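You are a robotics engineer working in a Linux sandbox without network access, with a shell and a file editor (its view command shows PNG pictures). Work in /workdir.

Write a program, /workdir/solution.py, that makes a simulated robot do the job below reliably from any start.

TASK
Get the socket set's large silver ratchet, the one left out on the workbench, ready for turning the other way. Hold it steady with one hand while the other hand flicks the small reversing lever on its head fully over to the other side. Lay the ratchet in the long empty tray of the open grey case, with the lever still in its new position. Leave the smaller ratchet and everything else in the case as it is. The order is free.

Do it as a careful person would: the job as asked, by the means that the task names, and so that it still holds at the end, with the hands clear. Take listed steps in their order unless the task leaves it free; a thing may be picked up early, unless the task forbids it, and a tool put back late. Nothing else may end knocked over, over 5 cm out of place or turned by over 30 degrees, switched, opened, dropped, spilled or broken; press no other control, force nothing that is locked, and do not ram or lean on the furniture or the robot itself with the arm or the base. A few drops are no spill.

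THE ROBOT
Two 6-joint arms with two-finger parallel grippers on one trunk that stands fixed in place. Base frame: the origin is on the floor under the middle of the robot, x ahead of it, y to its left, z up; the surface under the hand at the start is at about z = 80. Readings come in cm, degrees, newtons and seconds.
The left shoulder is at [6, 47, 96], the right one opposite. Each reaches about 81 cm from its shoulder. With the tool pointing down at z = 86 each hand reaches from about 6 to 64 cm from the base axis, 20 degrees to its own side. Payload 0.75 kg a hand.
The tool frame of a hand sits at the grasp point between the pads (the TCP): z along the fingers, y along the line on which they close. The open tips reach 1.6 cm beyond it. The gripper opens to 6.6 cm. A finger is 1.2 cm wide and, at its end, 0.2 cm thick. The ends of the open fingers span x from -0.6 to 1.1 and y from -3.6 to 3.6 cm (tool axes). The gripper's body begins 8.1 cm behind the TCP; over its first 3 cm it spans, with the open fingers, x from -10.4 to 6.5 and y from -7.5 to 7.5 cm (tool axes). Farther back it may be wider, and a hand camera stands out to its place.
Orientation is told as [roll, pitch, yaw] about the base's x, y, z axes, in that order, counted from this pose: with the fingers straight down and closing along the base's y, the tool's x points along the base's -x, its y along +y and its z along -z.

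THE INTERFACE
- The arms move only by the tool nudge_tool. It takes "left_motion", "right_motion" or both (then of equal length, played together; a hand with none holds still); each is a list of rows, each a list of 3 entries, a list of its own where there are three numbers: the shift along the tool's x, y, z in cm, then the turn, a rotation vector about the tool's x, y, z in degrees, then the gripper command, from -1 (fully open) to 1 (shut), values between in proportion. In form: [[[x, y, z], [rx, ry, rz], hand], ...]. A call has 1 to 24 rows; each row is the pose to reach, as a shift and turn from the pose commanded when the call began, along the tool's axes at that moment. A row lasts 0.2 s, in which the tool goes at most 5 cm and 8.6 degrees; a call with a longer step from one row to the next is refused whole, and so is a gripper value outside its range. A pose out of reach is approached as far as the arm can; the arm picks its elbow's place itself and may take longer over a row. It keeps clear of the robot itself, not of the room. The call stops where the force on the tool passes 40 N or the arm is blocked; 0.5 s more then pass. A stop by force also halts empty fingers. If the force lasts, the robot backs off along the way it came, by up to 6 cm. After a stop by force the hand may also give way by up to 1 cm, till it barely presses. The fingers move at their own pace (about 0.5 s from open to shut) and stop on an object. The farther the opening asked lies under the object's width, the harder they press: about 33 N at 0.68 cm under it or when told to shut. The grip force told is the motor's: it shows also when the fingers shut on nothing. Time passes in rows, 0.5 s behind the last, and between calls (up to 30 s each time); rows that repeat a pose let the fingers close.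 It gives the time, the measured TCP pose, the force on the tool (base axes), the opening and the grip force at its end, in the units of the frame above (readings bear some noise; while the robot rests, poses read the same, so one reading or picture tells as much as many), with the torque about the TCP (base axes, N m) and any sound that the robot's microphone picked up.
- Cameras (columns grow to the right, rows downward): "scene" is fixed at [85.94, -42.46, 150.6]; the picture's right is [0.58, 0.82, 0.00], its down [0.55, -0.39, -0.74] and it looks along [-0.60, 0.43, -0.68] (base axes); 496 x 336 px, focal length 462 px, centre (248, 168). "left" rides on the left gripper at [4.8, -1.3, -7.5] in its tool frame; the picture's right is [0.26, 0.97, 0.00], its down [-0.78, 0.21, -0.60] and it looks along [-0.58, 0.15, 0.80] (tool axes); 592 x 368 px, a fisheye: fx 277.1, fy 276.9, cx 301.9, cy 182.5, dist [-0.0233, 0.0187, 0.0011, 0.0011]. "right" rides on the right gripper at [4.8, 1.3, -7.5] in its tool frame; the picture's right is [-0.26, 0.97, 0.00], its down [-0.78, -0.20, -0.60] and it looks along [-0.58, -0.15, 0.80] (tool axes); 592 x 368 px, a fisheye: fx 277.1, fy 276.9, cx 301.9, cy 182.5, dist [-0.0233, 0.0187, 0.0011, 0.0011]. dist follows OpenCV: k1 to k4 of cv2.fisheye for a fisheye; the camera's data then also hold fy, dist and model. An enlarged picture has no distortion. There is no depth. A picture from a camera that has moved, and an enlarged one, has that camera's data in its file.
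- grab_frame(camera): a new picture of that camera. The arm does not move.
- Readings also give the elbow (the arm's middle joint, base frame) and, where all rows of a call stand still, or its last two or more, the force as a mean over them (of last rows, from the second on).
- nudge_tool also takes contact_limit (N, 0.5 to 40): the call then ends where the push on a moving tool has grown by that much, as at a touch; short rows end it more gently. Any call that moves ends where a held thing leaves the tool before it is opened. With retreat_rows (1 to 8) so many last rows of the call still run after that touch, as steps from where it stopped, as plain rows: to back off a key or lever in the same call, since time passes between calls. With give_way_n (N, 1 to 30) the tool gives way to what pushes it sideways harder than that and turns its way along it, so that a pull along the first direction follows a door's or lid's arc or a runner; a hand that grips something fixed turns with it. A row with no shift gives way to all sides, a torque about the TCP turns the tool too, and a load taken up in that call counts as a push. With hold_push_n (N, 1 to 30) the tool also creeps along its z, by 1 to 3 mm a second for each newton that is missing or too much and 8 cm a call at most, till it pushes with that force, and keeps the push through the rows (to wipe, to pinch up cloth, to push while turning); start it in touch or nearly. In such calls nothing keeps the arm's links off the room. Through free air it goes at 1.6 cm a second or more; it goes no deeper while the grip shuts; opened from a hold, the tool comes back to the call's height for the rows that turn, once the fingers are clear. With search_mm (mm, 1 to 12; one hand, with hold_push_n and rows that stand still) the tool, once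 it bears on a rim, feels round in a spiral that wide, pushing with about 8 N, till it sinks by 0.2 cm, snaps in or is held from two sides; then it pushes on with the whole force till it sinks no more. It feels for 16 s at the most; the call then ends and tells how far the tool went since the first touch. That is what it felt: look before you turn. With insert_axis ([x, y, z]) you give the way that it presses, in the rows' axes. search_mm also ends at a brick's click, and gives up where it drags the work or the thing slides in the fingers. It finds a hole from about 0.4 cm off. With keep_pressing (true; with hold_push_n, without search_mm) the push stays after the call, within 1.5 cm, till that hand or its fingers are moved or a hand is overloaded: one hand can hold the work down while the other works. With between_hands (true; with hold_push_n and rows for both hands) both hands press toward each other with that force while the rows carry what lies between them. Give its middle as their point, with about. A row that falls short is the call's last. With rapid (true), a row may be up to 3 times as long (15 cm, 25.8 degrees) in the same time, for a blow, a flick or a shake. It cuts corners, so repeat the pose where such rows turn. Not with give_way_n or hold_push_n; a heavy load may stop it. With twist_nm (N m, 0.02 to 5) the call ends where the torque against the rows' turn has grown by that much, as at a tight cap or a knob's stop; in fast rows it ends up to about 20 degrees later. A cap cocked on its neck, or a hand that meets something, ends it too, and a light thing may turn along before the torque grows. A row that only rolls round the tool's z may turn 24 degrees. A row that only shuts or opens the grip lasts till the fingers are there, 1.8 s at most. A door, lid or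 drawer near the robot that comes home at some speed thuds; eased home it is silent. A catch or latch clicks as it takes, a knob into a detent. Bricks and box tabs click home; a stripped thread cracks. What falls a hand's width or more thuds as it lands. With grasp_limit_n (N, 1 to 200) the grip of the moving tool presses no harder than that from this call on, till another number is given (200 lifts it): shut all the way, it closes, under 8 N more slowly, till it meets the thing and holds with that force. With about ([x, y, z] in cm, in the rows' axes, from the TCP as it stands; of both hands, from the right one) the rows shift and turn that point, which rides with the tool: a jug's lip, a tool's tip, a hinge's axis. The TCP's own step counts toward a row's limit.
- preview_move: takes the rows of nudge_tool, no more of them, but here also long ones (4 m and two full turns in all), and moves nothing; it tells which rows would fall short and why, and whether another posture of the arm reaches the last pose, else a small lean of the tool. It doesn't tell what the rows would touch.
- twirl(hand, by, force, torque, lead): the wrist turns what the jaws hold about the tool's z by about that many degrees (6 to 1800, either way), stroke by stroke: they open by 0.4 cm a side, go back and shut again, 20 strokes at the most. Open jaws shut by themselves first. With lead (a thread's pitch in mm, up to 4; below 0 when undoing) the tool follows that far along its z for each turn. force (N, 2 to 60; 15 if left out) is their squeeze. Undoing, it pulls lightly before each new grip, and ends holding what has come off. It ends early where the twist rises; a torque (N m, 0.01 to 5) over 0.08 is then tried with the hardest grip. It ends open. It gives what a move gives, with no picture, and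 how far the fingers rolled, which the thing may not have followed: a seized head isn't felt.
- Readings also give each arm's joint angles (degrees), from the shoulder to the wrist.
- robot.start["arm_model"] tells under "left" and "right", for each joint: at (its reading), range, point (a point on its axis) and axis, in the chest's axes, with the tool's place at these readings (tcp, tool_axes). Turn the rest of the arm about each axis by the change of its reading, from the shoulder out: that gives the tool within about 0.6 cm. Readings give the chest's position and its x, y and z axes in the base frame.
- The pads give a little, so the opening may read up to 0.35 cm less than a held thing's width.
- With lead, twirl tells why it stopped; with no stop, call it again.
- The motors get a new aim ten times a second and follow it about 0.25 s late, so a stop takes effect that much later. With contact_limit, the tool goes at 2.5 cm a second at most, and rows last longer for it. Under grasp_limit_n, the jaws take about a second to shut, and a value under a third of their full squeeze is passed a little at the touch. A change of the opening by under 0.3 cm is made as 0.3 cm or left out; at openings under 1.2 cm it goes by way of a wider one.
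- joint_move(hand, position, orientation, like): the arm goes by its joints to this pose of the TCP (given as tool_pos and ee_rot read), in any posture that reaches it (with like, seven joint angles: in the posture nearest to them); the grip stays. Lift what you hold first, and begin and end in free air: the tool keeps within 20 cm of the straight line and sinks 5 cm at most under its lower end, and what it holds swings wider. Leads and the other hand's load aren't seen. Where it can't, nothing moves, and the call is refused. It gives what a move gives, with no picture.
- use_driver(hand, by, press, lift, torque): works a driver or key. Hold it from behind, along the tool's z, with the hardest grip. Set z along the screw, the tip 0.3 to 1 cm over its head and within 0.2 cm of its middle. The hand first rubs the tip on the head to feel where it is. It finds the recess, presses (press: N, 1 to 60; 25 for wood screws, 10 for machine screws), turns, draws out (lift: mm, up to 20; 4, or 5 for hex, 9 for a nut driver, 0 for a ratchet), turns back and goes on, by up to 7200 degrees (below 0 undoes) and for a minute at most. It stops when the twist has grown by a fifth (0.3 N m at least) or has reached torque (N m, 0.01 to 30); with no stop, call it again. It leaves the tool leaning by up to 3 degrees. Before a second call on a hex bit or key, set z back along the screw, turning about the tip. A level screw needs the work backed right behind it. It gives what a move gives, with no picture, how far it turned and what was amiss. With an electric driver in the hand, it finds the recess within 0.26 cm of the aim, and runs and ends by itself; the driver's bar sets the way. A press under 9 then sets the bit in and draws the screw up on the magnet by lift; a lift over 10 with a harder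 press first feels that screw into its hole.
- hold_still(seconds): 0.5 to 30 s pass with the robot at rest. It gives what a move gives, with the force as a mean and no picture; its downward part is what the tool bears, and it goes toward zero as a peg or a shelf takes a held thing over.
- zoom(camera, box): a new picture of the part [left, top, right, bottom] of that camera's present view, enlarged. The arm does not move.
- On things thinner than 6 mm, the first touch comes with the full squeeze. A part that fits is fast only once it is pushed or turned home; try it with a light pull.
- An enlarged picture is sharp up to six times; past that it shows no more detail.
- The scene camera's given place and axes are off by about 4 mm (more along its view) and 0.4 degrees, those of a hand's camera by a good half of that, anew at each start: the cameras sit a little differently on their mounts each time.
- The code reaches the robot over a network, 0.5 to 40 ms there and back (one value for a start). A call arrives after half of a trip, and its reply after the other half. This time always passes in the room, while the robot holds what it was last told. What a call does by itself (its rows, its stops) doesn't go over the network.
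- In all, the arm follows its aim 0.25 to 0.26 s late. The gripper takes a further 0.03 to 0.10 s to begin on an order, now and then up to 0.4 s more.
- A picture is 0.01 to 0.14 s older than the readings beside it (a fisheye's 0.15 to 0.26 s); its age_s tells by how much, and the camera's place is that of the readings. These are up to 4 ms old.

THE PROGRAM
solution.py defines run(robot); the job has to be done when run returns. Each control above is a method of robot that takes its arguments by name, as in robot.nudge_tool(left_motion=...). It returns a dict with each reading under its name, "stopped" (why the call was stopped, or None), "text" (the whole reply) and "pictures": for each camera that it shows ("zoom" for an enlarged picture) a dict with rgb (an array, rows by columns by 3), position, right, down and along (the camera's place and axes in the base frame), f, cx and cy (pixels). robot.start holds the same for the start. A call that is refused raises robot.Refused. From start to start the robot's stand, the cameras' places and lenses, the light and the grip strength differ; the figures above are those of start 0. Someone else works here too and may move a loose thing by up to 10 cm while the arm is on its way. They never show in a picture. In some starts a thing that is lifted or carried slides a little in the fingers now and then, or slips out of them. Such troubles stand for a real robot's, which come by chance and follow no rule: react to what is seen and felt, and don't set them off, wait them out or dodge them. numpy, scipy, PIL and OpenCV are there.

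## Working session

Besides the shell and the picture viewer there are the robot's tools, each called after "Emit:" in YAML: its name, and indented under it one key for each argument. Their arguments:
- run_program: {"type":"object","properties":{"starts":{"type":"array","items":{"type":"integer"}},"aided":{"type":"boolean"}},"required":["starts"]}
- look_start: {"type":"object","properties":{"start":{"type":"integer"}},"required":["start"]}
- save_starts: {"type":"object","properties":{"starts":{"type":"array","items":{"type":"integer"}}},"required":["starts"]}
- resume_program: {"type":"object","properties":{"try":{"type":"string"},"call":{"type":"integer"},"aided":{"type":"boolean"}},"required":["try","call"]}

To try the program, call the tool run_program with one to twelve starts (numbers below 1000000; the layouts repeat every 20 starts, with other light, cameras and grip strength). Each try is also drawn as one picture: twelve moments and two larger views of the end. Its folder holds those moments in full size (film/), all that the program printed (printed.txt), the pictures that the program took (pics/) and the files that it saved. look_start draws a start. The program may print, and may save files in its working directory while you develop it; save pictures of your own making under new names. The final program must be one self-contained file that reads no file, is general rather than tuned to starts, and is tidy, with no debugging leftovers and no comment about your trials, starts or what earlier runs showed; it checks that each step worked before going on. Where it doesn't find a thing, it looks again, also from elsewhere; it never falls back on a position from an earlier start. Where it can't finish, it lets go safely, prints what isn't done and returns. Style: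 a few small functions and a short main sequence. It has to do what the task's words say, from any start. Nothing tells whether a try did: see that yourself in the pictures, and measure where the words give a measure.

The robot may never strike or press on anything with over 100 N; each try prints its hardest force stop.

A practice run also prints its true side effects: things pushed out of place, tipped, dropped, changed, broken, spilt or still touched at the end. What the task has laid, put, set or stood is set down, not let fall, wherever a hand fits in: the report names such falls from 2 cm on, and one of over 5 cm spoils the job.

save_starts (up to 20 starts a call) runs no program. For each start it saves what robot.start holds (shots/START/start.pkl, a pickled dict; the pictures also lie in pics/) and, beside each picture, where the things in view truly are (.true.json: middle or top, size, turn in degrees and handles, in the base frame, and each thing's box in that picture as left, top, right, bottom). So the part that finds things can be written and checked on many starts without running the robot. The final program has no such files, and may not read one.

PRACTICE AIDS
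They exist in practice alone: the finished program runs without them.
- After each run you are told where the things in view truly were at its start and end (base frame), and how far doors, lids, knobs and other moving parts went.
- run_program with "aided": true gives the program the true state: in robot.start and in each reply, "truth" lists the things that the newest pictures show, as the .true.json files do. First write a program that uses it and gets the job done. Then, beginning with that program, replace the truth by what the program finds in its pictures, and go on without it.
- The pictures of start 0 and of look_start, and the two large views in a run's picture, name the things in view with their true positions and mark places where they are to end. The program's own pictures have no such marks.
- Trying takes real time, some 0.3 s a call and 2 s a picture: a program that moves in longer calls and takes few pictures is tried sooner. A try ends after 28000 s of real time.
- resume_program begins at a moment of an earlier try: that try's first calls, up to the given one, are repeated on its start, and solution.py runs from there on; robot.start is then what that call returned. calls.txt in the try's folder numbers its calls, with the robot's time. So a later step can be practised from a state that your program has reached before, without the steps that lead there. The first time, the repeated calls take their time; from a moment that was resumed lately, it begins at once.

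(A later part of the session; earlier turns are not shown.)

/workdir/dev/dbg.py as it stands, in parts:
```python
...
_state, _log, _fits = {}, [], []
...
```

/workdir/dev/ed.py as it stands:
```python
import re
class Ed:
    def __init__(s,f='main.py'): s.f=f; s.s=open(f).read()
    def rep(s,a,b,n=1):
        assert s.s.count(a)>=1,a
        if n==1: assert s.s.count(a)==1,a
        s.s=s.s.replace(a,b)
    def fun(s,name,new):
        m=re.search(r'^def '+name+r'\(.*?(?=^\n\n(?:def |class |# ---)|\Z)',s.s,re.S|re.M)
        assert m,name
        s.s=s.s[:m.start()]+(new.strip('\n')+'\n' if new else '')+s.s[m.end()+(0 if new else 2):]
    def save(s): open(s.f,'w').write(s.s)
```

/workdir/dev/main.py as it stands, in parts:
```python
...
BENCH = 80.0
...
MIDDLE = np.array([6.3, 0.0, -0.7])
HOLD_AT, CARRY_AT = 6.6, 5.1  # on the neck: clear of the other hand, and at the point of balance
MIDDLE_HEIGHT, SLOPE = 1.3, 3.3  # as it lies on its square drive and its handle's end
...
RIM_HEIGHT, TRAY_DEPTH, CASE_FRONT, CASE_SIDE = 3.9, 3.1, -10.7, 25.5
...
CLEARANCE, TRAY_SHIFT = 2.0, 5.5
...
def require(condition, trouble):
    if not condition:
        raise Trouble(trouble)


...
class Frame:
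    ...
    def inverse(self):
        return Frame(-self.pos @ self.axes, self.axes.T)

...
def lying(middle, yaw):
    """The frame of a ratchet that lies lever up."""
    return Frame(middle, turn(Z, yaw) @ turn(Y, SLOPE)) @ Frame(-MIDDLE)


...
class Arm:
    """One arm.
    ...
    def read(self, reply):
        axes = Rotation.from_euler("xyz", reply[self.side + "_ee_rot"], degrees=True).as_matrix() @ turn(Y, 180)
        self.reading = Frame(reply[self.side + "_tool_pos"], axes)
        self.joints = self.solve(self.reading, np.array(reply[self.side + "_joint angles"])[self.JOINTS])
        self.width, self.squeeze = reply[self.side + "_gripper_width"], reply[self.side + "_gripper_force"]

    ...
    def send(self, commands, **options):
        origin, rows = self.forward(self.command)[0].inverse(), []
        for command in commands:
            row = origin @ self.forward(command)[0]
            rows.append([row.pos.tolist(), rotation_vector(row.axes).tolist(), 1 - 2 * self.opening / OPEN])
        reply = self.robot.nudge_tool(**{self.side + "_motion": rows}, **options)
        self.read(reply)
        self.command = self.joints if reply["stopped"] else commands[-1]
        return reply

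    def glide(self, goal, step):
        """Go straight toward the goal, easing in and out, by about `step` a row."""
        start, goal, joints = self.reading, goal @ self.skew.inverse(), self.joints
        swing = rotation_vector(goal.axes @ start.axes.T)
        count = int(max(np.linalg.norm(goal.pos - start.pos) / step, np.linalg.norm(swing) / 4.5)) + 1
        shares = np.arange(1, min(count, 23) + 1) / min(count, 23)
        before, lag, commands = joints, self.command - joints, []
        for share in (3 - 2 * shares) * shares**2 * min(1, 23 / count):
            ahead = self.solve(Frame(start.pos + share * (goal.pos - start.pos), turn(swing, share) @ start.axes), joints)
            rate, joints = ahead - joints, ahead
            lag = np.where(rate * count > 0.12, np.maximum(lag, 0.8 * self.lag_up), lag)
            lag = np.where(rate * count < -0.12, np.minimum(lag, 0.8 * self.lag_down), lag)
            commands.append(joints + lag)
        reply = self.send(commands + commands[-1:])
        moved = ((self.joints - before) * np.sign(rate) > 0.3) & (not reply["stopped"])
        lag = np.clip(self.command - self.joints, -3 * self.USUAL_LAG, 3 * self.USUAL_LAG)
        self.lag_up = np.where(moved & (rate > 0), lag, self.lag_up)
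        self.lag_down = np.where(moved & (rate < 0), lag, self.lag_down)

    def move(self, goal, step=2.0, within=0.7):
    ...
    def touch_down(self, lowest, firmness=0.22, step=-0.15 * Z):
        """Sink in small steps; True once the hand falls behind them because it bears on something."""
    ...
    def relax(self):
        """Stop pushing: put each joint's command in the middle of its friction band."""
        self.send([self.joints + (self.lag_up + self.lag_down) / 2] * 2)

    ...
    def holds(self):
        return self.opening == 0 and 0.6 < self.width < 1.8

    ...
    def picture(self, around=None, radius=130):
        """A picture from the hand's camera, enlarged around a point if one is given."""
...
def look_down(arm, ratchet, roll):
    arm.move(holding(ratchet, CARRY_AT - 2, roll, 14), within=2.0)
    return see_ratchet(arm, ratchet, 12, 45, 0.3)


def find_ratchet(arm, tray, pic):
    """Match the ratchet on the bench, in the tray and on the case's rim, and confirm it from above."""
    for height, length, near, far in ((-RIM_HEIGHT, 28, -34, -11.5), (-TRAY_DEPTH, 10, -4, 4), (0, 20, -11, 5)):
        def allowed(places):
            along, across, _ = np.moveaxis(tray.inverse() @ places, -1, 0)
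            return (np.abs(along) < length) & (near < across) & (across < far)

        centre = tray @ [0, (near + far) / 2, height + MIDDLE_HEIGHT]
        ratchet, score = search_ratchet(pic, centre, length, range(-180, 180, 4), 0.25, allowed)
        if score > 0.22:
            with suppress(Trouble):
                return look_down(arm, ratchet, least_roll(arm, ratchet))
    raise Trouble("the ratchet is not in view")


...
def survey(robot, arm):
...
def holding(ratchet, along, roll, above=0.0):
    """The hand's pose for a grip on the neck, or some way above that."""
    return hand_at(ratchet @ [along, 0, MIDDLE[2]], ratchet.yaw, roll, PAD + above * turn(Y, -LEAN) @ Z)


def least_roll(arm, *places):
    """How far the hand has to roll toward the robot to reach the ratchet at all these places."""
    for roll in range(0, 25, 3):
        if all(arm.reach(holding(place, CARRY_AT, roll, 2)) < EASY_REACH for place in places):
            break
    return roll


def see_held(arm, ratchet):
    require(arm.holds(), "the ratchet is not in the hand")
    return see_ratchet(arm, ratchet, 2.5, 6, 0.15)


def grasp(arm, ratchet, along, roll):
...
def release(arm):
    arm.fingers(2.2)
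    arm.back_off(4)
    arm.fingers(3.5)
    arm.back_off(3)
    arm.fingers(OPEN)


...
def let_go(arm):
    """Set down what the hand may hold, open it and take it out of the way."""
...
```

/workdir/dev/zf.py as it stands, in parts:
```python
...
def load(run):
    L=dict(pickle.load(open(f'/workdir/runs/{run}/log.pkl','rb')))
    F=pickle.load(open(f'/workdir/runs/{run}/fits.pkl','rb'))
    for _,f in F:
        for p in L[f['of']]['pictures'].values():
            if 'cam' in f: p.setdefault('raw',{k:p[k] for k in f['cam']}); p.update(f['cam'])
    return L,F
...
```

View /workdir/pics/m.png

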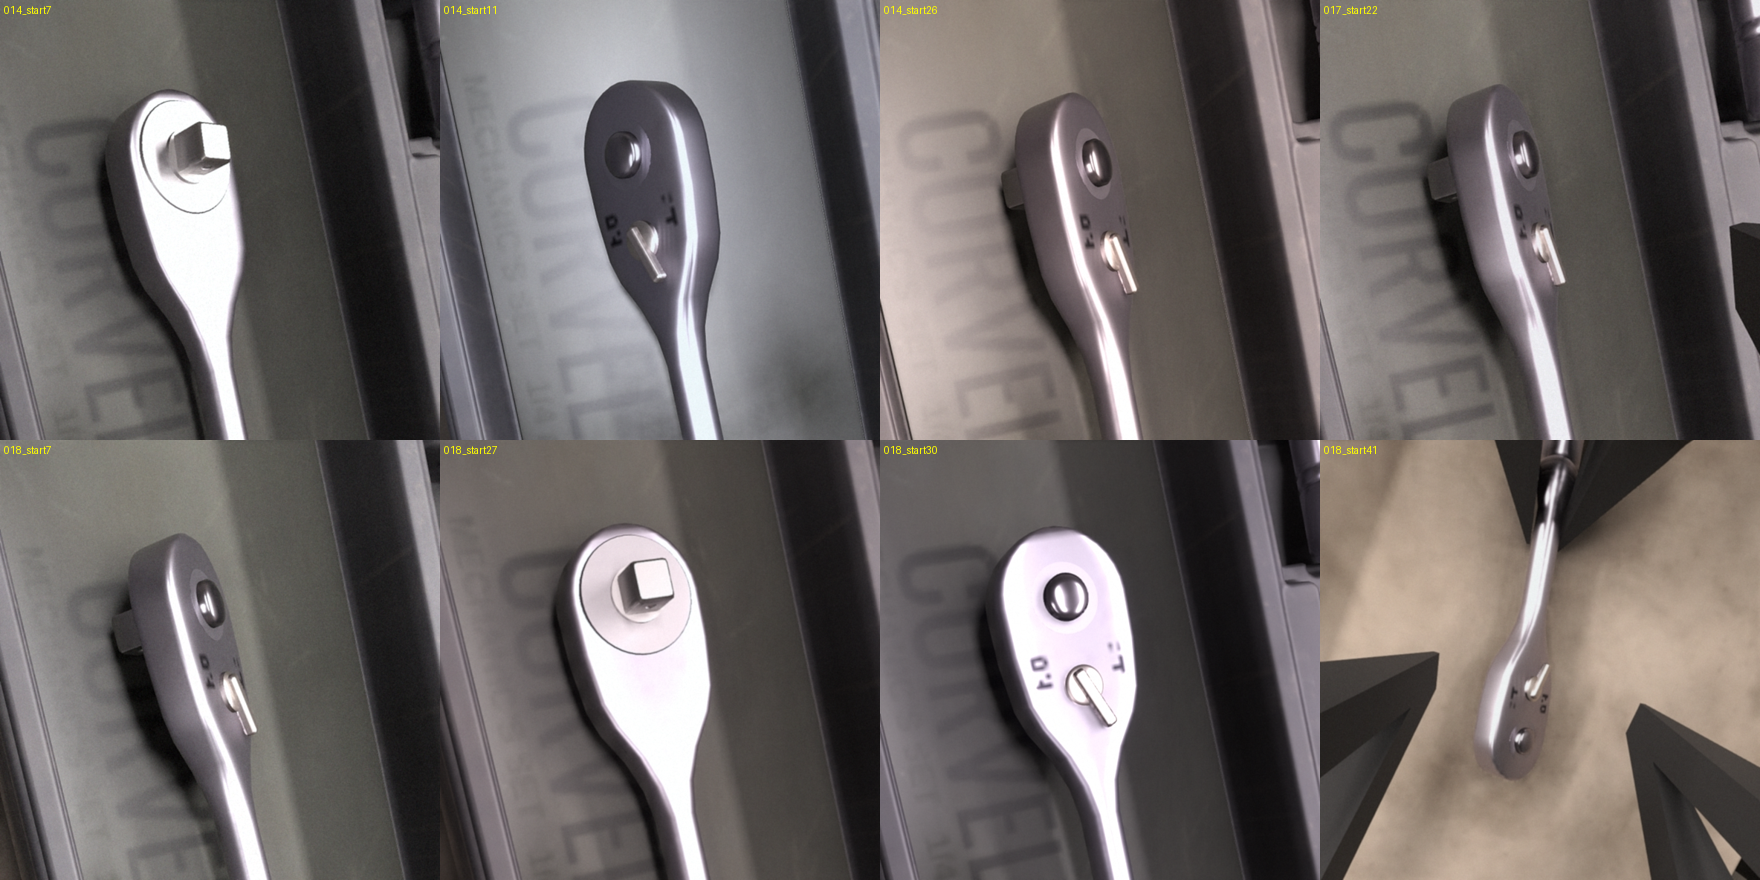

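```bash
cd /workdir/dev; cp main.py main_v6.py; python3 - <<'E'
from ed import Ed
e=Ed()
e.fun('transfer','''
def transfer(arm, ratchet, goal, barrier, rolls):
    """Pick the ratchet up, carry it low over anything up to the height `barrier`, and lay it down at `goal`.

    `rolls` are the hand's roll as it picks up and as it lays down.
    """
    ratchet = grasp(arm, ratchet, CARRY_AT, rolls[0])
    grip = ratchet.inverse() @ arm.tool
    for place, roll in zip((ratchet, goal), rolls):
        above = (barrier + MIDDLE_HEIGHT + CLEARANCE - (place @ MIDDLE)[2]) / np.cos(np.radians(roll))
        arm.move(holding(place, CARRY_AT, roll, above), 1.2, within=0.5)
        grip = see_held(arm, arm.tool @ grip.inverse()).inverse() @ arm.tool
    arm.move(holding(goal, CARRY_AT, roll, 1.0 + abs(roll) / 50), 0.6, within=0.4)
    require(arm.touch_down(holding(goal, CARRY_AT, roll).pos[2] - 1.2, 0.35), "the ratchet did not come to rest")
    require(arm.holds(), "the ratchet slipped out of the hand")
    arm.relax()
    release(arm)
    return look_down(arm, goal, least_roll(arm, goal))
''')
e.rep("0.9 + roll / 50","0.9 + abs(roll) / 50")
e.rep('''    ratchet = look_down(arm, ratchet, least_roll(arm, ratchet, goal))
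    ratchet = transfer(arm, ratchet, goal, tray.pos[2])''','''    roll = least_roll(arm, ratchet, goal)
    ratchet = transfer(arm, look_down(arm, ratchet, roll), goal, tray.pos[2], (roll, roll))''')
e.rep("BENCH + 2.8 else tray.pos[2])","BENCH + 2.8 else tray.pos[2], [least_roll(holder, ratchet, place)] * 2)")
e.save()
E
cat > exp2.py <<'E'

def _run(robot):
    holder, flicker = Arm(robot, "right"), Arm(robot, "left")
    let_go(flicker); let_go(holder)
    tray, ratchet = survey(robot, holder)
    def shot(tag):
        holder.picture(ratchet.pos, 60)
        t = next(t for t in _log[-1][1]["truth"] if t["name"] == "large ratchet")
        l = [t for t in _log[-1][1]["truth"] if t["name"] == "large ratchet reversing lever"]
        print(tag, t["centre"], t["yaw"], t["tilt"], l and (l[0]["axis"], l[0]["now"]))
    shot("start")
    place = lying(tray @ [6, CASE_FRONT - 15, MIDDLE_HEIGHT - RIM_HEIGHT], tray.yaw + 10)
    for rolls in [(-10, 36), (36, -10), (30, -16), (30, -45), (30, -45), (30, -45), (30, -45), (30, -45)]:
        try:
            ratchet = transfer(holder, ratchet, place, BENCH, rolls)
        except Trouble as e:
            print("trouble", e); let_go(holder); tray, ratchet = survey(robot, holder)
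        shot(rolls)
    let_go(holder)
E
cat main.py dbg.py exp2.py > ../solution.py
```

```text
(no output)
```

Emit:
run_program:
  starts: [6,4]
  aided: true

```text
start 6: the program crashed; ended at 93 s after 75 calls; force stops 0; side effects: none; picture: runs/019_start6/film.png
truly, at the start (base frame, cm): large ratchet middle [44.5, -19.4, 81.3], turned -80.0 degrees; large ratchet reversing lever middle [43.3, -13.5, 82.5], turned to -24.0 degrees (shut -24.0, open 24.0); case parts tray top [66.9, -15.0, 80.8], turned -90.0 degrees; large ratchet release button middle [43.0, -11.2, 82.6], slid to -0.0 (shut 0.0, open 0.2); quarter drive socket middle [61.4, 7.0, 82.6], turned 98.0 degrees; quarter drive socket middle [62.8, 7.0, 82.6], turned -9.0 degrees; quarter drive socket middle [64.2, 7.0, 82.6], turned 36.0 degrees; bench parts drawer middle [46.7, 7.2, 67.6], slid to 0.0 (shut 0.0, open 33.0); quarter drive socket middle [65.7, 7.0, 82.6], turned -105.0 degrees; quarter drive socket middle [67.4, 7.0, 82.6], turned 90.0 degrees; flange nut middle [66.0, 13.2, 82.3], turned -90.0 degrees; wide stud washer middle [66.0, 13.2, 81.9], turned -90.0 degrees; quarter drive socket middle [69.1, 7.0, 82.6], turned 88.0 degrees; quarter drive socket middle [71.0, 7.0, 82.6], turned 89.0 degrees; quarter drive socket middle [72.9, 7.0, 82.6], turned -42.0 degrees; quarter drive socket middle [61.4, -36.8, 82.6], turned -21.0 degrees
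truly, at the end (base frame, cm): large ratchet middle [41.9, -20.9, 81.2], turned -81.0 degrees; large ratchet reversing lever middle [40.3, -15.0, 81.9], turned to -24.0 degrees (shut -24.0, open 24.0); case parts tray top [66.9, -15.0, 80.8], turned -90.0 degrees; quarter drive socket middle [61.4, -36.8, 82.6], turned -21.0 degrees; quarter drive socket middle [62.9, -36.8, 82.6], turned -173.0 degrees; quarter drive socket middle [64.4, -36.8, 82.6], turned 159.0 degrees; quarter drive socket middle [65.9, -36.8, 82.6], turned -12.0 degrees; quarter drive socket middle [67.5, -36.8, 82.6], turned 81.0 degrees; quarter drive socket middle [69.2, -36.8, 82.6], turned 153.0 degrees; quarter drive socket middle [71.0, -36.8, 82.6], turned 87.0 degrees; socket set case middle [72.7, -15.0, 81.9], turned -90.0 degrees; large ratchet square drive middle [41.3, -12.4, 80.9], turned to 0.1 degrees (shut 0.0, open 360.0); nylon pouch middle [78.3, -25.6, 82.8]; quarter drive socket middle [72.9, -36.8, 82.6], turned -115.0 degrees; large ratchet release button middle [40.0, -12.7, 82.1], slid to -0.0 (shut 0.0, open 0.2); quarter drive socket middle [75.0, -36.8, 82.6], turned 6.0 degrees
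truly, parts that move: large ratchet reversing lever turns from -24 (shut) to 24 (open) degrees: -24 at the start, -24 to -24 on the way, -24 at the end; large ratchet release button slides from 0 (shut) to 2 (open) mm: -0 at the start, -0 to -0 on the way, -0 at the end; bench parts drawer slides from 0 (shut) to 330 (open) mm: 0 at the start, 0 to 0 on the way, 0 at the end; large ratchet square drive turns from 0 (shut) to 360 (open) degrees: 0.1 at the start, 0.1 to 0.1 on the way, 0.1 at the end
start [44.5, -19.4, 81.3] -80.0 3 ([0.01, -0.06, 1.0], -24.0)
trouble the ratchet did not come to rest
Traceback (most recent call last):
  File "solution.py", line 769, in _run
    ratchet = transfer(holder, ratchet, place, BENCH, rolls)
  File "solution.py", line 707, in g
    r = f(*a, **k)
  File "solution.py", line 498, in transfer
    require(arm.touch_down(holding(goal, CARRY_AT, roll).pos[2] - 1.2, 0.35), "the ratchet did not come to rest")
    ~~~~~~~^^^^^^^^^^^^^^^^^^^^^^^^^^^^^^^^^^^^^^^^^^^^^^^^^^^^^^^^^^^^^^^^^^^^^^^^^^^^^^^^^^^^^^^^^^^^^^^^^^^^^^
  File "solution.py", line 43, in require
    raise Trouble(trouble)
<run_path>.Trouble: the ratchet did not come to rest

During handling of the above exception, another exception occurred:

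Traceback (most recent call last):
  File "solution.py", line 750, in run
    _run(_Logged(robot))
    ~~~~^^^^^^^^^^^^^^^^
  File "solution.py", line 771, in _run
    print("trouble", e); let_go(holder); tray, ratchet = survey(robot, holder)
                                                         ~~~~~~^^^^^^^^^^^^^^^
  File "solution.py", line 437, in survey
    return tray, find_ratchet(arm, tray, pic)
                 ~~~~~~~~~~~~^^^^^^^^^^^^^^^^
  File "solution.py", line 420, in find_ratchet
    return look_down(arm, ratchet, least_roll(arm, ratchet))
  File "solution.py", line 405, in look_down
    arm.move(holding(ratchet, CARRY_AT - 2, roll, 14), within=2.0)
    ~~~~~~~~^^^^^^^^^^^^^^^^^^^^^^^^^^^^^^^^^^^^^^^^^^^^^^^^^^^^^^
  File "solution.py", line 326, in move
    self.glide(goal, step)
    ~~~~~~~~~~^^^^^^^^^^^^
  File "solution.py", line 727, in _m
    _move(self, goal, *a, **k)
    ~~~~~^^^^^^^^^^^^^^^^^^^^^
  File "solution.py", line 317, in glide
    reply = self.send(commands + commands[-1:])
  File "solution.py", line 299, in send
    reply = self.robot.nudge_tool(**{self.side + "_motion": rows}, **options)
  File "solution.py", line 679, in call
    r = getattr(self._robot, name)(**kw)
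Refused: row 12 steps farther than a row can; nothing moved

start 4: the program crashed; ended at 66 s after 53 calls; force stops 0; side effects: none; picture: runs/019_start4/film.png
truly, at the start (base frame, cm): large ratchet middle [39.5, -9.4, 81.3], turned -80.0 degrees; large ratchet reversing lever middle [38.3, -3.5, 82.5], turned to -24.0 degrees (shut -24.0, open 24.0); case parts tray top [61.9, -5.0, 80.8], turned -90.0 degrees; large ratchet release button middle [38.0, -1.2, 82.6], slid to -0.0 (shut 0.0, open 0.2); quarter drive socket middle [56.4, -26.8, 82.6], turned -21.0 degrees; quarter drive socket middle [57.9, -26.8, 82.6], turned -173.0 degrees; quarter drive socket middle [59.4, -26.8, 82.6], turned 159.0 degrees; quarter drive socket middle [60.9, -26.8, 82.6], turned -12.0 degrees; quarter drive socket middle [62.5, -26.8, 82.6], turned 81.0 degrees; quarter drive socket middle [64.2, -26.8, 82.6], turned 153.0 degrees; quarter drive socket middle [66.0, -26.8, 82.6], turned 87.0 degrees; quarter drive socket middle [56.4, 17.0, 82.6], turned 98.0 degrees; quarter drive socket middle [57.8, 17.0, 82.6], turned -9.0 degrees; quarter drive socket middle [67.9, -26.8, 82.6], turned -115.0 degrees; quarter drive socket middle [59.2, 17.0, 82.6], turned 36.0 degrees; quarter drive socket middle [70.0, -26.8, 82.6], turned 6.0 degrees
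truly, at the end (base frame, cm): large ratchet middle [34.9, -11.9, 81.2], turned -78.0 degrees; large ratchet reversing lever middle [33.0, -6.1, 81.9], turned to -24.0 degrees (shut -24.0, open 24.0); case parts tray top [61.9, -5.0, 80.8], turned -90.0 degrees; large ratchet release button middle [32.6, -3.8, 82.1], slid to -0.0 (shut 0.0, open 0.2); quarter drive socket middle [56.4, -26.8, 82.6], turned -21.0 degrees; quarter drive socket middle [57.9, -26.8, 82.6], turned -173.0 degrees; quarter drive socket middle [59.4, -26.8, 82.6], turned 159.0 degrees; quarter drive socket middle [60.9, -26.8, 82.6], turned -12.0 degrees; quarter drive socket middle [62.5, -26.8, 82.6], turned 81.0 degrees; quarter drive socket middle [64.2, -26.8, 82.6], turned 153.0 degrees; quarter drive socket middle [66.0, -26.8, 82.6], turned 87.0 degrees; quarter drive socket middle [56.4, 17.0, 82.6], turned 98.0 degrees; bench parts drawer middle [41.7, 17.2, 67.6], slid to 0.0 (shut 0.0, open 33.0); quarter drive socket middle [57.8, 17.0, 82.6], turned -9.0 degrees; quarter drive socket middle [67.9, -26.8, 82.6], turned -115.0 degrees; quarter drive socket middle [59.2, 17.0, 82.6], turned 36.0 degrees
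truly, parts that move: large ratchet reversing lever turns from -24 (shut) to 24 (open) degrees: -24 at the start, -24 to -24 on the way, -24 at the end; large ratchet release button slides from 0 (shut) to 2 (open) mm: -0 at the start, -0 to -0 on the way, -0 at the end; bench parts drawer slides from 0 (shut) to 330 (open) mm: 0 at the start, 0 to 0 on the way, 0 at the end; bench tool drawer slides from 0 (shut) to 330 (open) mm: 0 at the start, 0 to 0 on the way, 0 at the end
start [39.5, -9.4, 81.3] -80.0 3 ([0.01, -0.06, 1.0], -24.0)
Traceback (most recent call last):
  File "solution.py", line 750, in run
    _run(_Logged(robot))
    ~~~~^^^^^^^^^^^^^^^^
  File "solution.py", line 769, in _run
    ratchet = transfer(holder, ratchet, place, BENCH, rolls)
  File "solution.py", line 707, in g
    r = f(*a, **k)
  File "solution.py", line 502, in transfer
    return look_down(arm, goal, least_roll(arm, goal))
  File "solution.py", line 405, in look_down
    arm.move(holding(ratchet, CARRY_AT - 2, roll, 14), within=2.0)
    ~~~~~~~~^^^^^^^^^^^^^^^^^^^^^^^^^^^^^^^^^^^^^^^^^^^^^^^^^^^^^^
  File "solution.py", line 326, in move
    self.glide(goal, step)
    ~~~~~~~~~~^^^^^^^^^^^^
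  File "solution.py", line 727, in _m
    _move(self, goal, *a, **k)
    ~~~~~^^^^^^^^^^^^^^^^^^^^^
  File "solution.py", line 317, in glide
    reply = self.send(commands + commands[-1:])
  File "solution.py", line 299, in send
    reply = self.robot.nudge_tool(**{self.side + "_motion": rows}, **options)
  File "solution.py", line 679, in call
    r = getattr(self._robot, name)(**kw)
Refused: row 1 steps farther than a row can; nothing moved
```

```bash
cd /workdir; for s in 6 4; do grep -v "search\|TRUE case\| fit " runs/019_start$s/notes.txt | awk '/ grasp </{f=1} f' | head -34 | cut -c1-170; echo; done
```

```text
 34 grasp <[ 43.31 -13.02  82.14] yaw -77.8 n [ 0.01 -0.05]> 
 35     right at [ 44.74 -18.54  82.99] miss [-0.23 -0.2  -0.94] lag [-0.24 -2.41 -0.45  0.24  0.27  0.24] F [-2.4, 0.6, -14.0] w 1.12
 36     right at [ 45.03 -18.36  84.  ] miss [ 0.06 -0.02  0.07] lag [-0.22 -2.5  -0.1   0.46 -0.09  0.03] F [9.8, 4.5, -11.8] w 1.12
 37 TRUE ratchet [45.3, -19.4, 84.1] -78.0 3 [82.8, 85.4]
 37 TRUE lever [44.0, -13.2, 85.0] [0.02, -0.05, 1.0] -24.0
 38     right at [ 39.7  -20.74  84.14] miss [ 0.04 -0.08  0.31] lag [ 0.04 -1.83  0.34  0.33  0.68 -0.48] F [12.9, 6.5, -12.4] w 1.12
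 39 TRUE ratchet [41.2, -21.1, 84.5] -80.0 49 [81.9, 87.2]
 39 TRUE lever [39.6, -15.1, 85.5] [-0.74, -0.18, 0.65] -24.0
 40     right at [ 39.54 -20.71  83.43] miss [-0.32 -0.09 -0.13] lag [-0.2   0.55 -0.58  0.53  0.47 -0.36] F [-11.7, -4.7, 4.1] w 1.12
 41     right at [ 39.57 -20.67  83.29] miss [0.03 0.04 0.01] lag [-0.24  0.52 -0.48  0.6   0.53 -0.47] F [-7.7, -4.3, 5.5] w 1.12
 42     right at [ 39.6  -20.68  83.13] miss [ 0.03 -0.01 -0.01] lag [-0.17  0.45 -0.47  0.55  0.39 -0.28] F [-8.6, -4.1, 5.5] w 1.12
 43     right at [ 39.61 -20.69  82.96] miss [ 0.01 -0.01 -0.02] lag [-0.12  0.43 -0.41  0.93  0.44 -0.61] F [-7.5, -4.1, 6.5] w 1.12
 44     right at [ 39.61 -20.67  82.87] miss [0.   0.02 0.06] lag [-0.2   0.54 -0.41  0.84  0.58 -0.68] F [-7.8, -4.0, 5.8] w 1.12
 45     right at [ 39.64 -20.65  82.7 ] miss [ 0.03  0.02 -0.02] lag [-0.2   0.46 -0.33  0.83  0.59 -0.68] F [-8.5, -3.6, 5.3] w 1.12
 46     right at [ 39.69 -20.62  82.63] miss [0.05 0.03 0.08] lag [-0.2   0.52 -0.29  0.71  0.52 -0.52] F [-6.0, -3.0, 5.5] w 1.12
 47     right at [ 39.74 -20.61  82.51] miss [0.05 0.01 0.03] lag [-0.18  0.52 -0.24  0.57  0.5  -0.4 ] F [-4.5, -2.9, 4.8] w 1.12
 48     right at [ 39.76 -20.63  82.42] miss [ 0.02 -0.02  0.06] lag [-0.08  0.61 -0.23  1.01  0.47 -0.83] F [-4.5, -2.0, 6.3] w 1.12
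 49     right at [ 39.77 -20.61  82.28] miss [0.01 0.02 0.01] lag [-0.15  0.63 -0.19  0.9   0.61 -0.72] F [-4.3, -2.3, 4.8] w 1.12
 50     right at [ 39.76 -20.62  82.14] miss [-0.01 -0.01  0.01] lag [-0.15  0.66 -0.22  0.92  0.61 -0.74] F [-3.6, -1.6, 5.7] w 1.12
 51     right at [ 39.77 -20.64  81.95] miss [ 0.01 -0.02 -0.04] lag [-0.1   0.58 -0.22  0.87  0.53 -0.64] F [-4.8, -2.3, 5.6] w 1.12
 52     right at [ 39.75 -20.63  81.79] miss [-0.02  0.01 -0.01] lag [-0.19  0.59 -0.27  0.49  0.56 -0.41] F [-4.8, -2.0, 5.9] w 1.12
 53     right at [ 39.79 -20.65  81.71] miss [ 0.04 -0.02  0.07] lag [-0.06  0.69 -0.2   1.12  0.62 -0.88] F [-3.4, -1.8, 6.1] w 1.12
 54     right at [ 39.76 -20.63  81.57] miss [-0.03  0.02  0.01] lag [-0.13  0.73 -0.23  1.02  0.64 -0.83] F [-3.6, -1.4, 7.0] w 1.12
 55     right at [ 39.76 -20.62  81.4 ] miss [ 0.    0.01 -0.02] lag [-0.15  0.68 -0.22  0.94  0.62 -0.76] F [-4.6, -2.3, 5.5] w 1.12
 56     right at [ 39.76 -20.63  81.19] miss [ 0.   -0.01 -0.06] lag [-0.13  0.57 -0.23  0.8   0.53 -0.59] F [-4.5, -2.7, 5.7] w 1.12
 57     right at [ 39.76 -20.65  81.06] miss [ 0.   -0.02  0.02] lag [-0.05  0.6  -0.25  1.03  0.44 -0.81] F [-3.6, -2.1, 6.1] w 1.12
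 58     right at [ 39.78 -20.63  80.96] miss [0.02 0.02 0.05] lag [-0.08  0.66 -0.23  0.97  0.5  -0.67] F [-4.0, -1.7, 6.4] w 1.12
 58 touch right False [ 39.78 -20.63  80.96] lowest 80.97
 58 transfer TROUBLE the ratchet did not come to rest
 59     right at [ 39.9  -20.6   80.87] miss [0.12 0.03 0.21] lag [-0.26  0.96 -0.24 -0.15  0.7  -0.13] F [-4.8, -3.9, 7.5] w 1.12
 60     right at [ 39.98 -20.51  80.84] miss [0.08 0.09 0.27] lag [-0.28  1.27 -0.21 -0.09  0.59 -0.31] F [-7.2, -4.2, 11.2] w 1.12
 61     right at [ 40.06 -20.42  80.8 ] miss [0.08 0.09 0.26] lag [-0.22  1.52 -0.2   0.12  0.29 -0.45] F [-10.5, -6.9, 15.8] w 1.12
 62     right at [ 40.15 -20.34  80.79] miss [0.09 0.08 0.29] lag [-0.23  1.85 -0.22 -0.06  0.09 -0.45] F [-12.4, -7.8, 19.7] w 1.12
 62 touch right True [ 40.15 -20.34  80.79] lowest 80.00

 29 grasp <[37.84 -3.12 81.65] yaw -78.1 n [ 0.01 -0.06]> 
 30     right at [39.26 -8.7  82.9 ] miss [-0.29 -0.27 -1.04] lag [-0.14 -2.32 -0.57  0.25  0.17  0.28] F [-4.2, -1.8, -12.4] w 1.12
 31     right at [39.64 -8.53 83.77] miss [ 0.09 -0.1  -0.17] lag [-0.04 -2.62 -0.3   0.54 -0.05 -0.14] F [-3.4, -1.0, -11.6] w 1.12
 32 TRUE ratchet [39.8, -9.3, 83.5] -77.0 3 [82.2, 84.9]
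 32 TRUE lever [38.5, -3.2, 84.5] [0.02, -0.05, 1.0] -24.0
 33     right at [ 34.09 -10.96  84.43] miss [ 0.16 -0.13  0.6 ] lag [ 0.18 -1.61  0.37 -0.69  0.9   1.02] F [10.7, 11.6, -10.4] w 1.09
 34     right at [ 33.84 -10.7   84.17] miss [-0.09  0.13  0.34] lag [ 0.07  0.65  0.15 -0.32  0.4   0.48] F [-0.6, 0.6, 1.6] w 1.09
 35 TRUE ratchet [33.7, -12.1, 83.3] -79.0 47 [81.5, 85.2]
 35 TRUE lever [32.1, -6.0, 83.8] [-0.71, -0.13, 0.69] -24.0
 36     right at [ 34.37 -10.94  82.53] miss [-0.21 -0.22 -0.39] lag [-0.14  0.42 -0.55 -0.6   0.58  0.57] F [-7.9, -10.2, 5.5] w 1.09
 37     right at [ 34.57 -10.7   82.75] miss [-0.01  0.02 -0.17] lag [-0.18 -1.56 -0.45 -0.75  0.56  0.79] F [-1.8, -3.5, -14.2] w 1.09
 38     right at [ 34.63 -10.68  82.6 ] miss [0.06 0.02 0.  ] lag [-0.07  0.25 -0.4   0.25  0.38 -0.02] F [-4.0, -6.2, 5.2] w 1.09
 39     right at [ 34.67 -10.67  82.52] miss [0.04 0.01 0.07] lag [-0.02  0.34 -0.32  0.58  0.53 -0.33] F [-5.4, -5.9, 3.9] w 1.09
 40     right at [ 34.7  -10.62  82.47] miss [0.03 0.05 0.1 ] lag [-0.06  0.42 -0.31  0.2   0.43 -0.05] F [-6.1, -6.3, 5.3] w 1.09
 41     right at [ 34.73 -10.58  82.36] miss [0.03 0.04 0.04] lag [-0.05  0.41 -0.26  0.21  0.34 -0.12] F [-5.5, -5.1, 6.7] w 1.09
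 42     right at [ 34.74 -10.58  82.33] miss [0.01 0.   0.12] lag [ 0.01  0.61 -0.26  0.84  0.47 -0.77] F [-6.3, -6.6, 5.6] w 1.09
 43     right at [ 34.82 -10.59  82.18] miss [ 0.08 -0.01  0.  ] lag [ 0.05  0.55 -0.22  0.37  0.38 -0.35] F [-4.5, -5.0, 5.9] w 1.09
 44     right at [ 34.86 -10.57  82.14] miss [0.04 0.02 0.11] lag [ 0.1   0.68 -0.17  0.7   0.47 -0.58] F [-3.9, -6.9, 7.9] w 1.09
 45     right at [ 34.91 -10.53  82.13] miss [0.05 0.04 0.14] lag [ 0.1   0.83 -0.12  0.64  0.5  -0.46] F [-4.7, -6.2, 7.8] w 1.09
 46     right at [ 34.93 -10.48  82.13] miss [0.02 0.05 0.15] lag [ 0.1   1.01 -0.12  0.76  0.46 -0.58] F [-4.9, -5.4, 8.5] w 1.09
 46 touch right True [ 34.93 -10.48  82.13] lowest 80.33
 48     right fingers 2.2 2.18 0.1 [ 35.13 -10.47  82.44] [0.9, -1.8, -4.5]
 49     right at [ 33.55 -12.71  85.35] miss [0.13 0.12 0.17] lag [ 0.07 -1.24  0.6   1.01 -0.24 -0.86] F [9.1, 9.6, -9.5] w 2.21
 50     right fingers 3.5 3.5 0.1 [ 33.49 -12.79  85.31] [6.3, 7.5, -9.4]
 51     right at [ 32.17 -14.57  87.4 ] miss [-0.05 -0.01  0.02] lag [-0.12 -1.02  0.49 -1.57 -0.15  1.64] F [7.9, 10.8, -9.1] w 3.5
 52     right fingers 6.6 6.61 0.0 [ 32.11 -14.64  87.41] [8.2, 9.5, -8.8]
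 52 release None 
 52 least_roll 0 
 53 !! None [('right hand out of reach, approached as far as the arm can', "row 2 (row 2: the arm can't take that pose from this posture; short by 0.8 cm and 2.0 degrees)
 53     right at [ 32.15 -14.28  87.75] miss [-3.41 -5.76 -8.  ] lag [ -6.82  11.59 -42.5  -96.4   52.95 115.32] F [0.5, -2.2, -4.9] w 6.61
```

```bash
cd /workdir; python3 - <<'E'
import pickle, numpy as np
np.set_printoptions(precision=1,suppress=True,linewidth=200)
for run,idx in (('019_start4',[20,29,32,34,45,48,50,51,52]),('019_start6',[30,37,56,62,64,66,68,70,72,73])):
    log=pickle.load(open(f'runs/{run}/log.pkl','rb'))
    print([ (r) for r in log[0][1]['arm_model']['right']['range']])
    for i in idx:
        if i<len(log) and 'right_joint angles' in log[i][1]: print(i,log[i][1]['right_tool_pos'],log[i][1]['right_joint angles'],log[i][1]['right_elbow'])
E
tail -14 runs/019_start6/notes.txt | cut -c1-200
```

```text
[[-175.0, 175.0], [-104.0, 70.0], [0.0, 0.0], [2.0, 178.0], [-175.0, 175.0], [-105.0, 126.0], [-175.0, 175.0]]
20 [39.24, -8.64, 81.9] [37.5, 38.2, 0.0, 86.3, 38.1, 56.2, 95.9] [24.4, -32.9, 115.9]
29 [39.26, -8.7, 82.9] [37.4, 38.4, 0.0, 83.4, 36.0, 60.7, 97.1] [24.5, -32.89, 115.79]
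32 [34.09, -10.96, 84.43] [51.2, 16.5, 0.0, 127.9, 167.4, 9.3, -47.8] [14.9, -35.89, 123.09]
45 [34.93, -10.48, 82.13] [50.2, 21.7, 0.0, 126.6, 166.4, 14.0, -47.7] [16.61, -34.19, 121.69]
48 [33.55, -12.71, 85.35] [49.6, 13.0, 0.0, 132.1, 161.4, 11.5, -43.0] [14.1, -37.38, 123.89]
50 [32.17, -14.57, 87.4] [49.4, 6.2, 0.0, 136.2, 155.0, 8.7, -37.2] [11.99, -40.09, 125.2]
51 [32.11, -14.64, 87.41] [49.3, 6.1, 0.0, 136.4, 154.6, 8.6, -36.8] [11.91, -40.1, 125.2]
52 [32.15, -14.28, 87.75] [49.1, 5.8, 0.0, 134.4, 127.1, 6.0, -8.2] [11.89, -40.2, 125.21]
[[-175.0, 175.0], [-104.0, 70.0], [0.0, 0.0], [2.0, 178.0], [-175.0, 175.0], [-105.0, 126.0], [-175.0, 175.0]]
30 [44.37, -18.46, 81.27] [24.5, 36.3, 0.0, 91.0, 36.7, 57.6, 86.6] [26.49, -37.7, 116.69]
37 [39.7, -20.74, 84.14] [31.1, 14.5, 0.0, 134.4, 132.1, 20.0, -24.7] [17.39, -40.09, 123.5]
56 [39.76, -20.65, 81.06] [30.8, 20.9, 0.0, 134.0, 139.8, 24.7, -34.4] [19.99, -38.7, 121.91]
62 [40.15, -20.34, 80.81] [30.8, 22.3, 0.0, 133.8, 143.8, 27.2, -38.1] [20.51, -38.31, 121.51]
64 [38.64, -22.64, 84.11] [28.5, 13.2, 0.0, 139.6, 137.6, 25.8, -32.8] [17.08, -40.99, 123.91]
66 [37.31, -24.38, 86.2] [26.1, 6.5, 0.0, 143.2, 128.5, 24.7, -25.1] [14.39, -42.9, 125.1]
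68 [37.13, -24.49, 91.71] [26.1, -4.8, 0.0, 140.8, 95.9, 19.1, 10.3] [9.12, -45.52, 126.39]
70 [26.0, -26.0, 100.22] [30.3, -23.7, 0.0, 129.7, 28.0, 59.2, 109.6] [0.3, -50.29, 125.9]
72 [63.53, -20.98, 93.08] [17.6, 41.4, 0.0, 58.7, 26.9, 54.5, 92.9] [29.21, -39.62, 114.61]
 71 let_go None 
 72 TRUE ratchet [41.9, -20.9, 81.2] -81.0 46 [79.0, 83.4]
 72 TRUE lever [40.5, -14.8, 81.9] [-0.71, -0.15, 0.69] -24.0
 72 search 0.53 [ 67.6 -15.   83.9] -90 
 72 fit <[ 67.62 -14.94  83.89] yaw -89.8 n [-0. -0.]> 1.00 
 72 spot_tray <[ 67.62 -14.94  83.89] yaw -89.8 n [-0. -0.]> 
 73     right at [ 63.53 -20.98  93.08] miss [-0.11 -0.02 -0.81] lag [-0.23  0.46 -0.45 -0.17 -0.2  -0.12] F [-26.2, -8.6, -2.3] w 6.6
 74 search 0.34 [ 67.02 -15.14  83.89] -89.83 
 74 fit <[ 66.9  -14.93  84.34] yaw -89.9 n [-0.02 -0.  ]> 0.94 
 74 see_tray <[ 66.74 -14.94  84.28] yaw -89.8 n [-0. -0.]> skew [ 2.81  0.84 -0.25]
 74 search_ratchet <[ 44.51 -27.07  82.74] yaw 104.0 n [-0.01  0.06]> 0.30 
 74 least_roll 0 
 75 !! None [('right hand out of reach, approached as far as the arm can', 'row 12 (row 12: joint 6 at its end (1 is at the shoulder); short by 0.7 cm and 6.0 degrees)')]
 75     right at [ 57.44 -22.01  92.63] miss [13.8   1.6  -3.81] lag [ 12.78  -1.2   -2.92 -26.66  30.9   76.9 ] F [19.8, 9.5, -1.1] w 6.6
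```

```bash
cd /workdir; python3 - <<'E'
import pickle, numpy as np
for run,i in (('019_start4',52),('019_start6',74)):
    log=pickle.load(open(f'runs/{run}/log.pkl','rb'))
    r=log[i][1]; print(r['text'][:900]); print([k for k in r if not k.startswith(('left','right_'))]); print(len(r['args']['right_motion']))
E
grep -h "!!" runs/01[4-8]*/notes.txt | sed 's/^ *[0-9]* //' | cut -c1-150 | sort | uniq -c | sort -rn | head
```

```text
time_s: 65.7
left_tool_pos: [25.89, 26.23, 100.12]
left_ee_rot: [-0.4, 30.7, 90.0]
left_wrist_force: [1.9, -0.7, -0.9]
left_torque: [0.04, -0.05, -0.09]
left_gripper_width: 6.61
left_gripper_force: 0.1
left_joint angles: [28.2, -23.2, 0.0, 129.9, 30.7, 61.1, 106.0]
left_elbow: [0.39, 50.01, 125.91]
right_tool_pos: [32.15, -14.28, 87.75]
right_ee_rot: [38.3, 22.7, -60.1]
right_wrist_force: [0.5, -2.2, -4.9]
right_torque: [0.42, 0.04, 0.15]
right_gripper_width: 6.61
right_gripper_force: 0.1
right_joint angles: [49.1, 5.8, 0.0, 134.4, 127.1, 6.0, -8.2]
right_elbow: [11.89, -40.2, 125.21]
right hand out of reach, approached as far as the arm can: row 2 (row 2: the arm can't take that pose from this posture; short by 0.8 cm and 2.0 degrees)
right joints allow a turn about the tool's z of: [190.0, -170.0]
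chest position: [0.0, 0.0, 95.97]
chest axes: [[1.0, 0.0, 0.0], [0.0, 1.0, 0.0], [0.0, 0.
['stopped', 'text', 'time_s', 'right hand out of reach, approached as far as the arm can', "right joints allow a turn about the tool's z of", 'chest position', 'chest axes', 'truth', 'pictures', 'args']
10
time_s: 93.2
left_tool_pos: [25.78, 26.2, 100.31]
left_ee_rot: [-0.8, 31.2, 90.0]
left_wrist_force: [0.5, -0.2, -1.0]
left_torque: [0.0, -0.03, -0.02]
left_gripper_width: 6.6
left_gripper_force: 0.0
left_joint angles: [28.2, -23.8, 0.0, 130.2, 31.0, 60.8, 106.0]
left_elbow: [0.09, 50.2, 125.9]
right_tool_pos: [57.44, -22.01, 92.63]
right_ee_rot: [18.2, 33.0, -131.8]
right_wrist_force: [19.8, 9.5, -1.1]
right_torque: [-0.17, 0.37, -0.13]
right_gripper_width: 6.6
right_gripper_force: 0.1
right_joint angles: [28.3, 24.7, 0.0, 89.4, -13.7, 30.0, 175.2]
right_elbow: [21.79, -38.48, 120.8]
right hand out of reach, approached as far as the arm can: row 12 (row 12: joint 6 at its end (1 is at the shoulder); short by 0.7 cm and 6.0 degrees)
right joints allow a turn about the tool's z of: [0.0, -350.0]
chest position: [0.02, 0.01, 95.99]
chest axes: [[1.0, 0.0, 0.0], [0.0, 1.0, 0.0], [0.0, 0.0, 1
['stopped', 'text', 'time_s', 'right hand out of reach, approached as far as the arm can', "right joints allow a turn about the tool's z of", 'chest position', 'chest axes', 'truth', 'pictures', 'args']
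24
     28 !! None [('heard', 'click')]
      2 !! stopped in row 7 (right hand): the held thing left the tool; the commanded pose is now the measured one []
      2 !! stopped in row 6 (right hand): the held thing left the tool; the commanded pose is now the measured one []
      1 !! stopped in row 3 (right hand): the held thing left the tool; the commanded pose is now the measured one []
      1 !! stopped in row 2 (left hand): the held thing left the tool; the commanded pose is now the measured one []
      1 !! stopped in row 13 (right hand): the held thing left the tool; the commanded pose is now the measured one []
```

```bash
cd /workdir/dev; python3 - <<'E'
from ed import Ed
e=Ed()
e.rep('''        self.command = self.joints if reply["stopped"] else commands[-1]''','''        self.command = self.joints if reply["stopped"] or "out of reach" in reply["text"] else commands[-1]''')
e.rep("np.linalg.norm(swing) / 4.5)","np.linalg.norm(swing) / 3.6)")
e.rep("range(-180, 180, 4), 0.25, allowed)","range(-160, 1, 4), 0.25, allowed)")
e.rep("pos[2] - 1.2, 0.35)","pos[2] - 2.5, 0.35)")
e.save()
s=open('exp2.py').read()
s=s.replace("[(-10, 36), (36, -10), (30, -16), (30, -45), (30, -45), (30, -45), (30, -45), (30, -45)]","[(-23, 23), (23, -23), (23, -23), (-23, 23), (-23, 23), (-38, 38), (-38, 38), (-38, 38), (-38, 38), (-38, 38)]")
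s=s.replace("CASE_FRONT - 15","CASE_FRONT - 12").replace("tray @ [6,","tray @ [0,").replace("except Trouble as e","except (Trouble, robot.Refused) as e")
open('exp2.py','w').write(s)
E
cat main.py dbg.py exp2.py > ../solution.py
```

```text
(no output)
```

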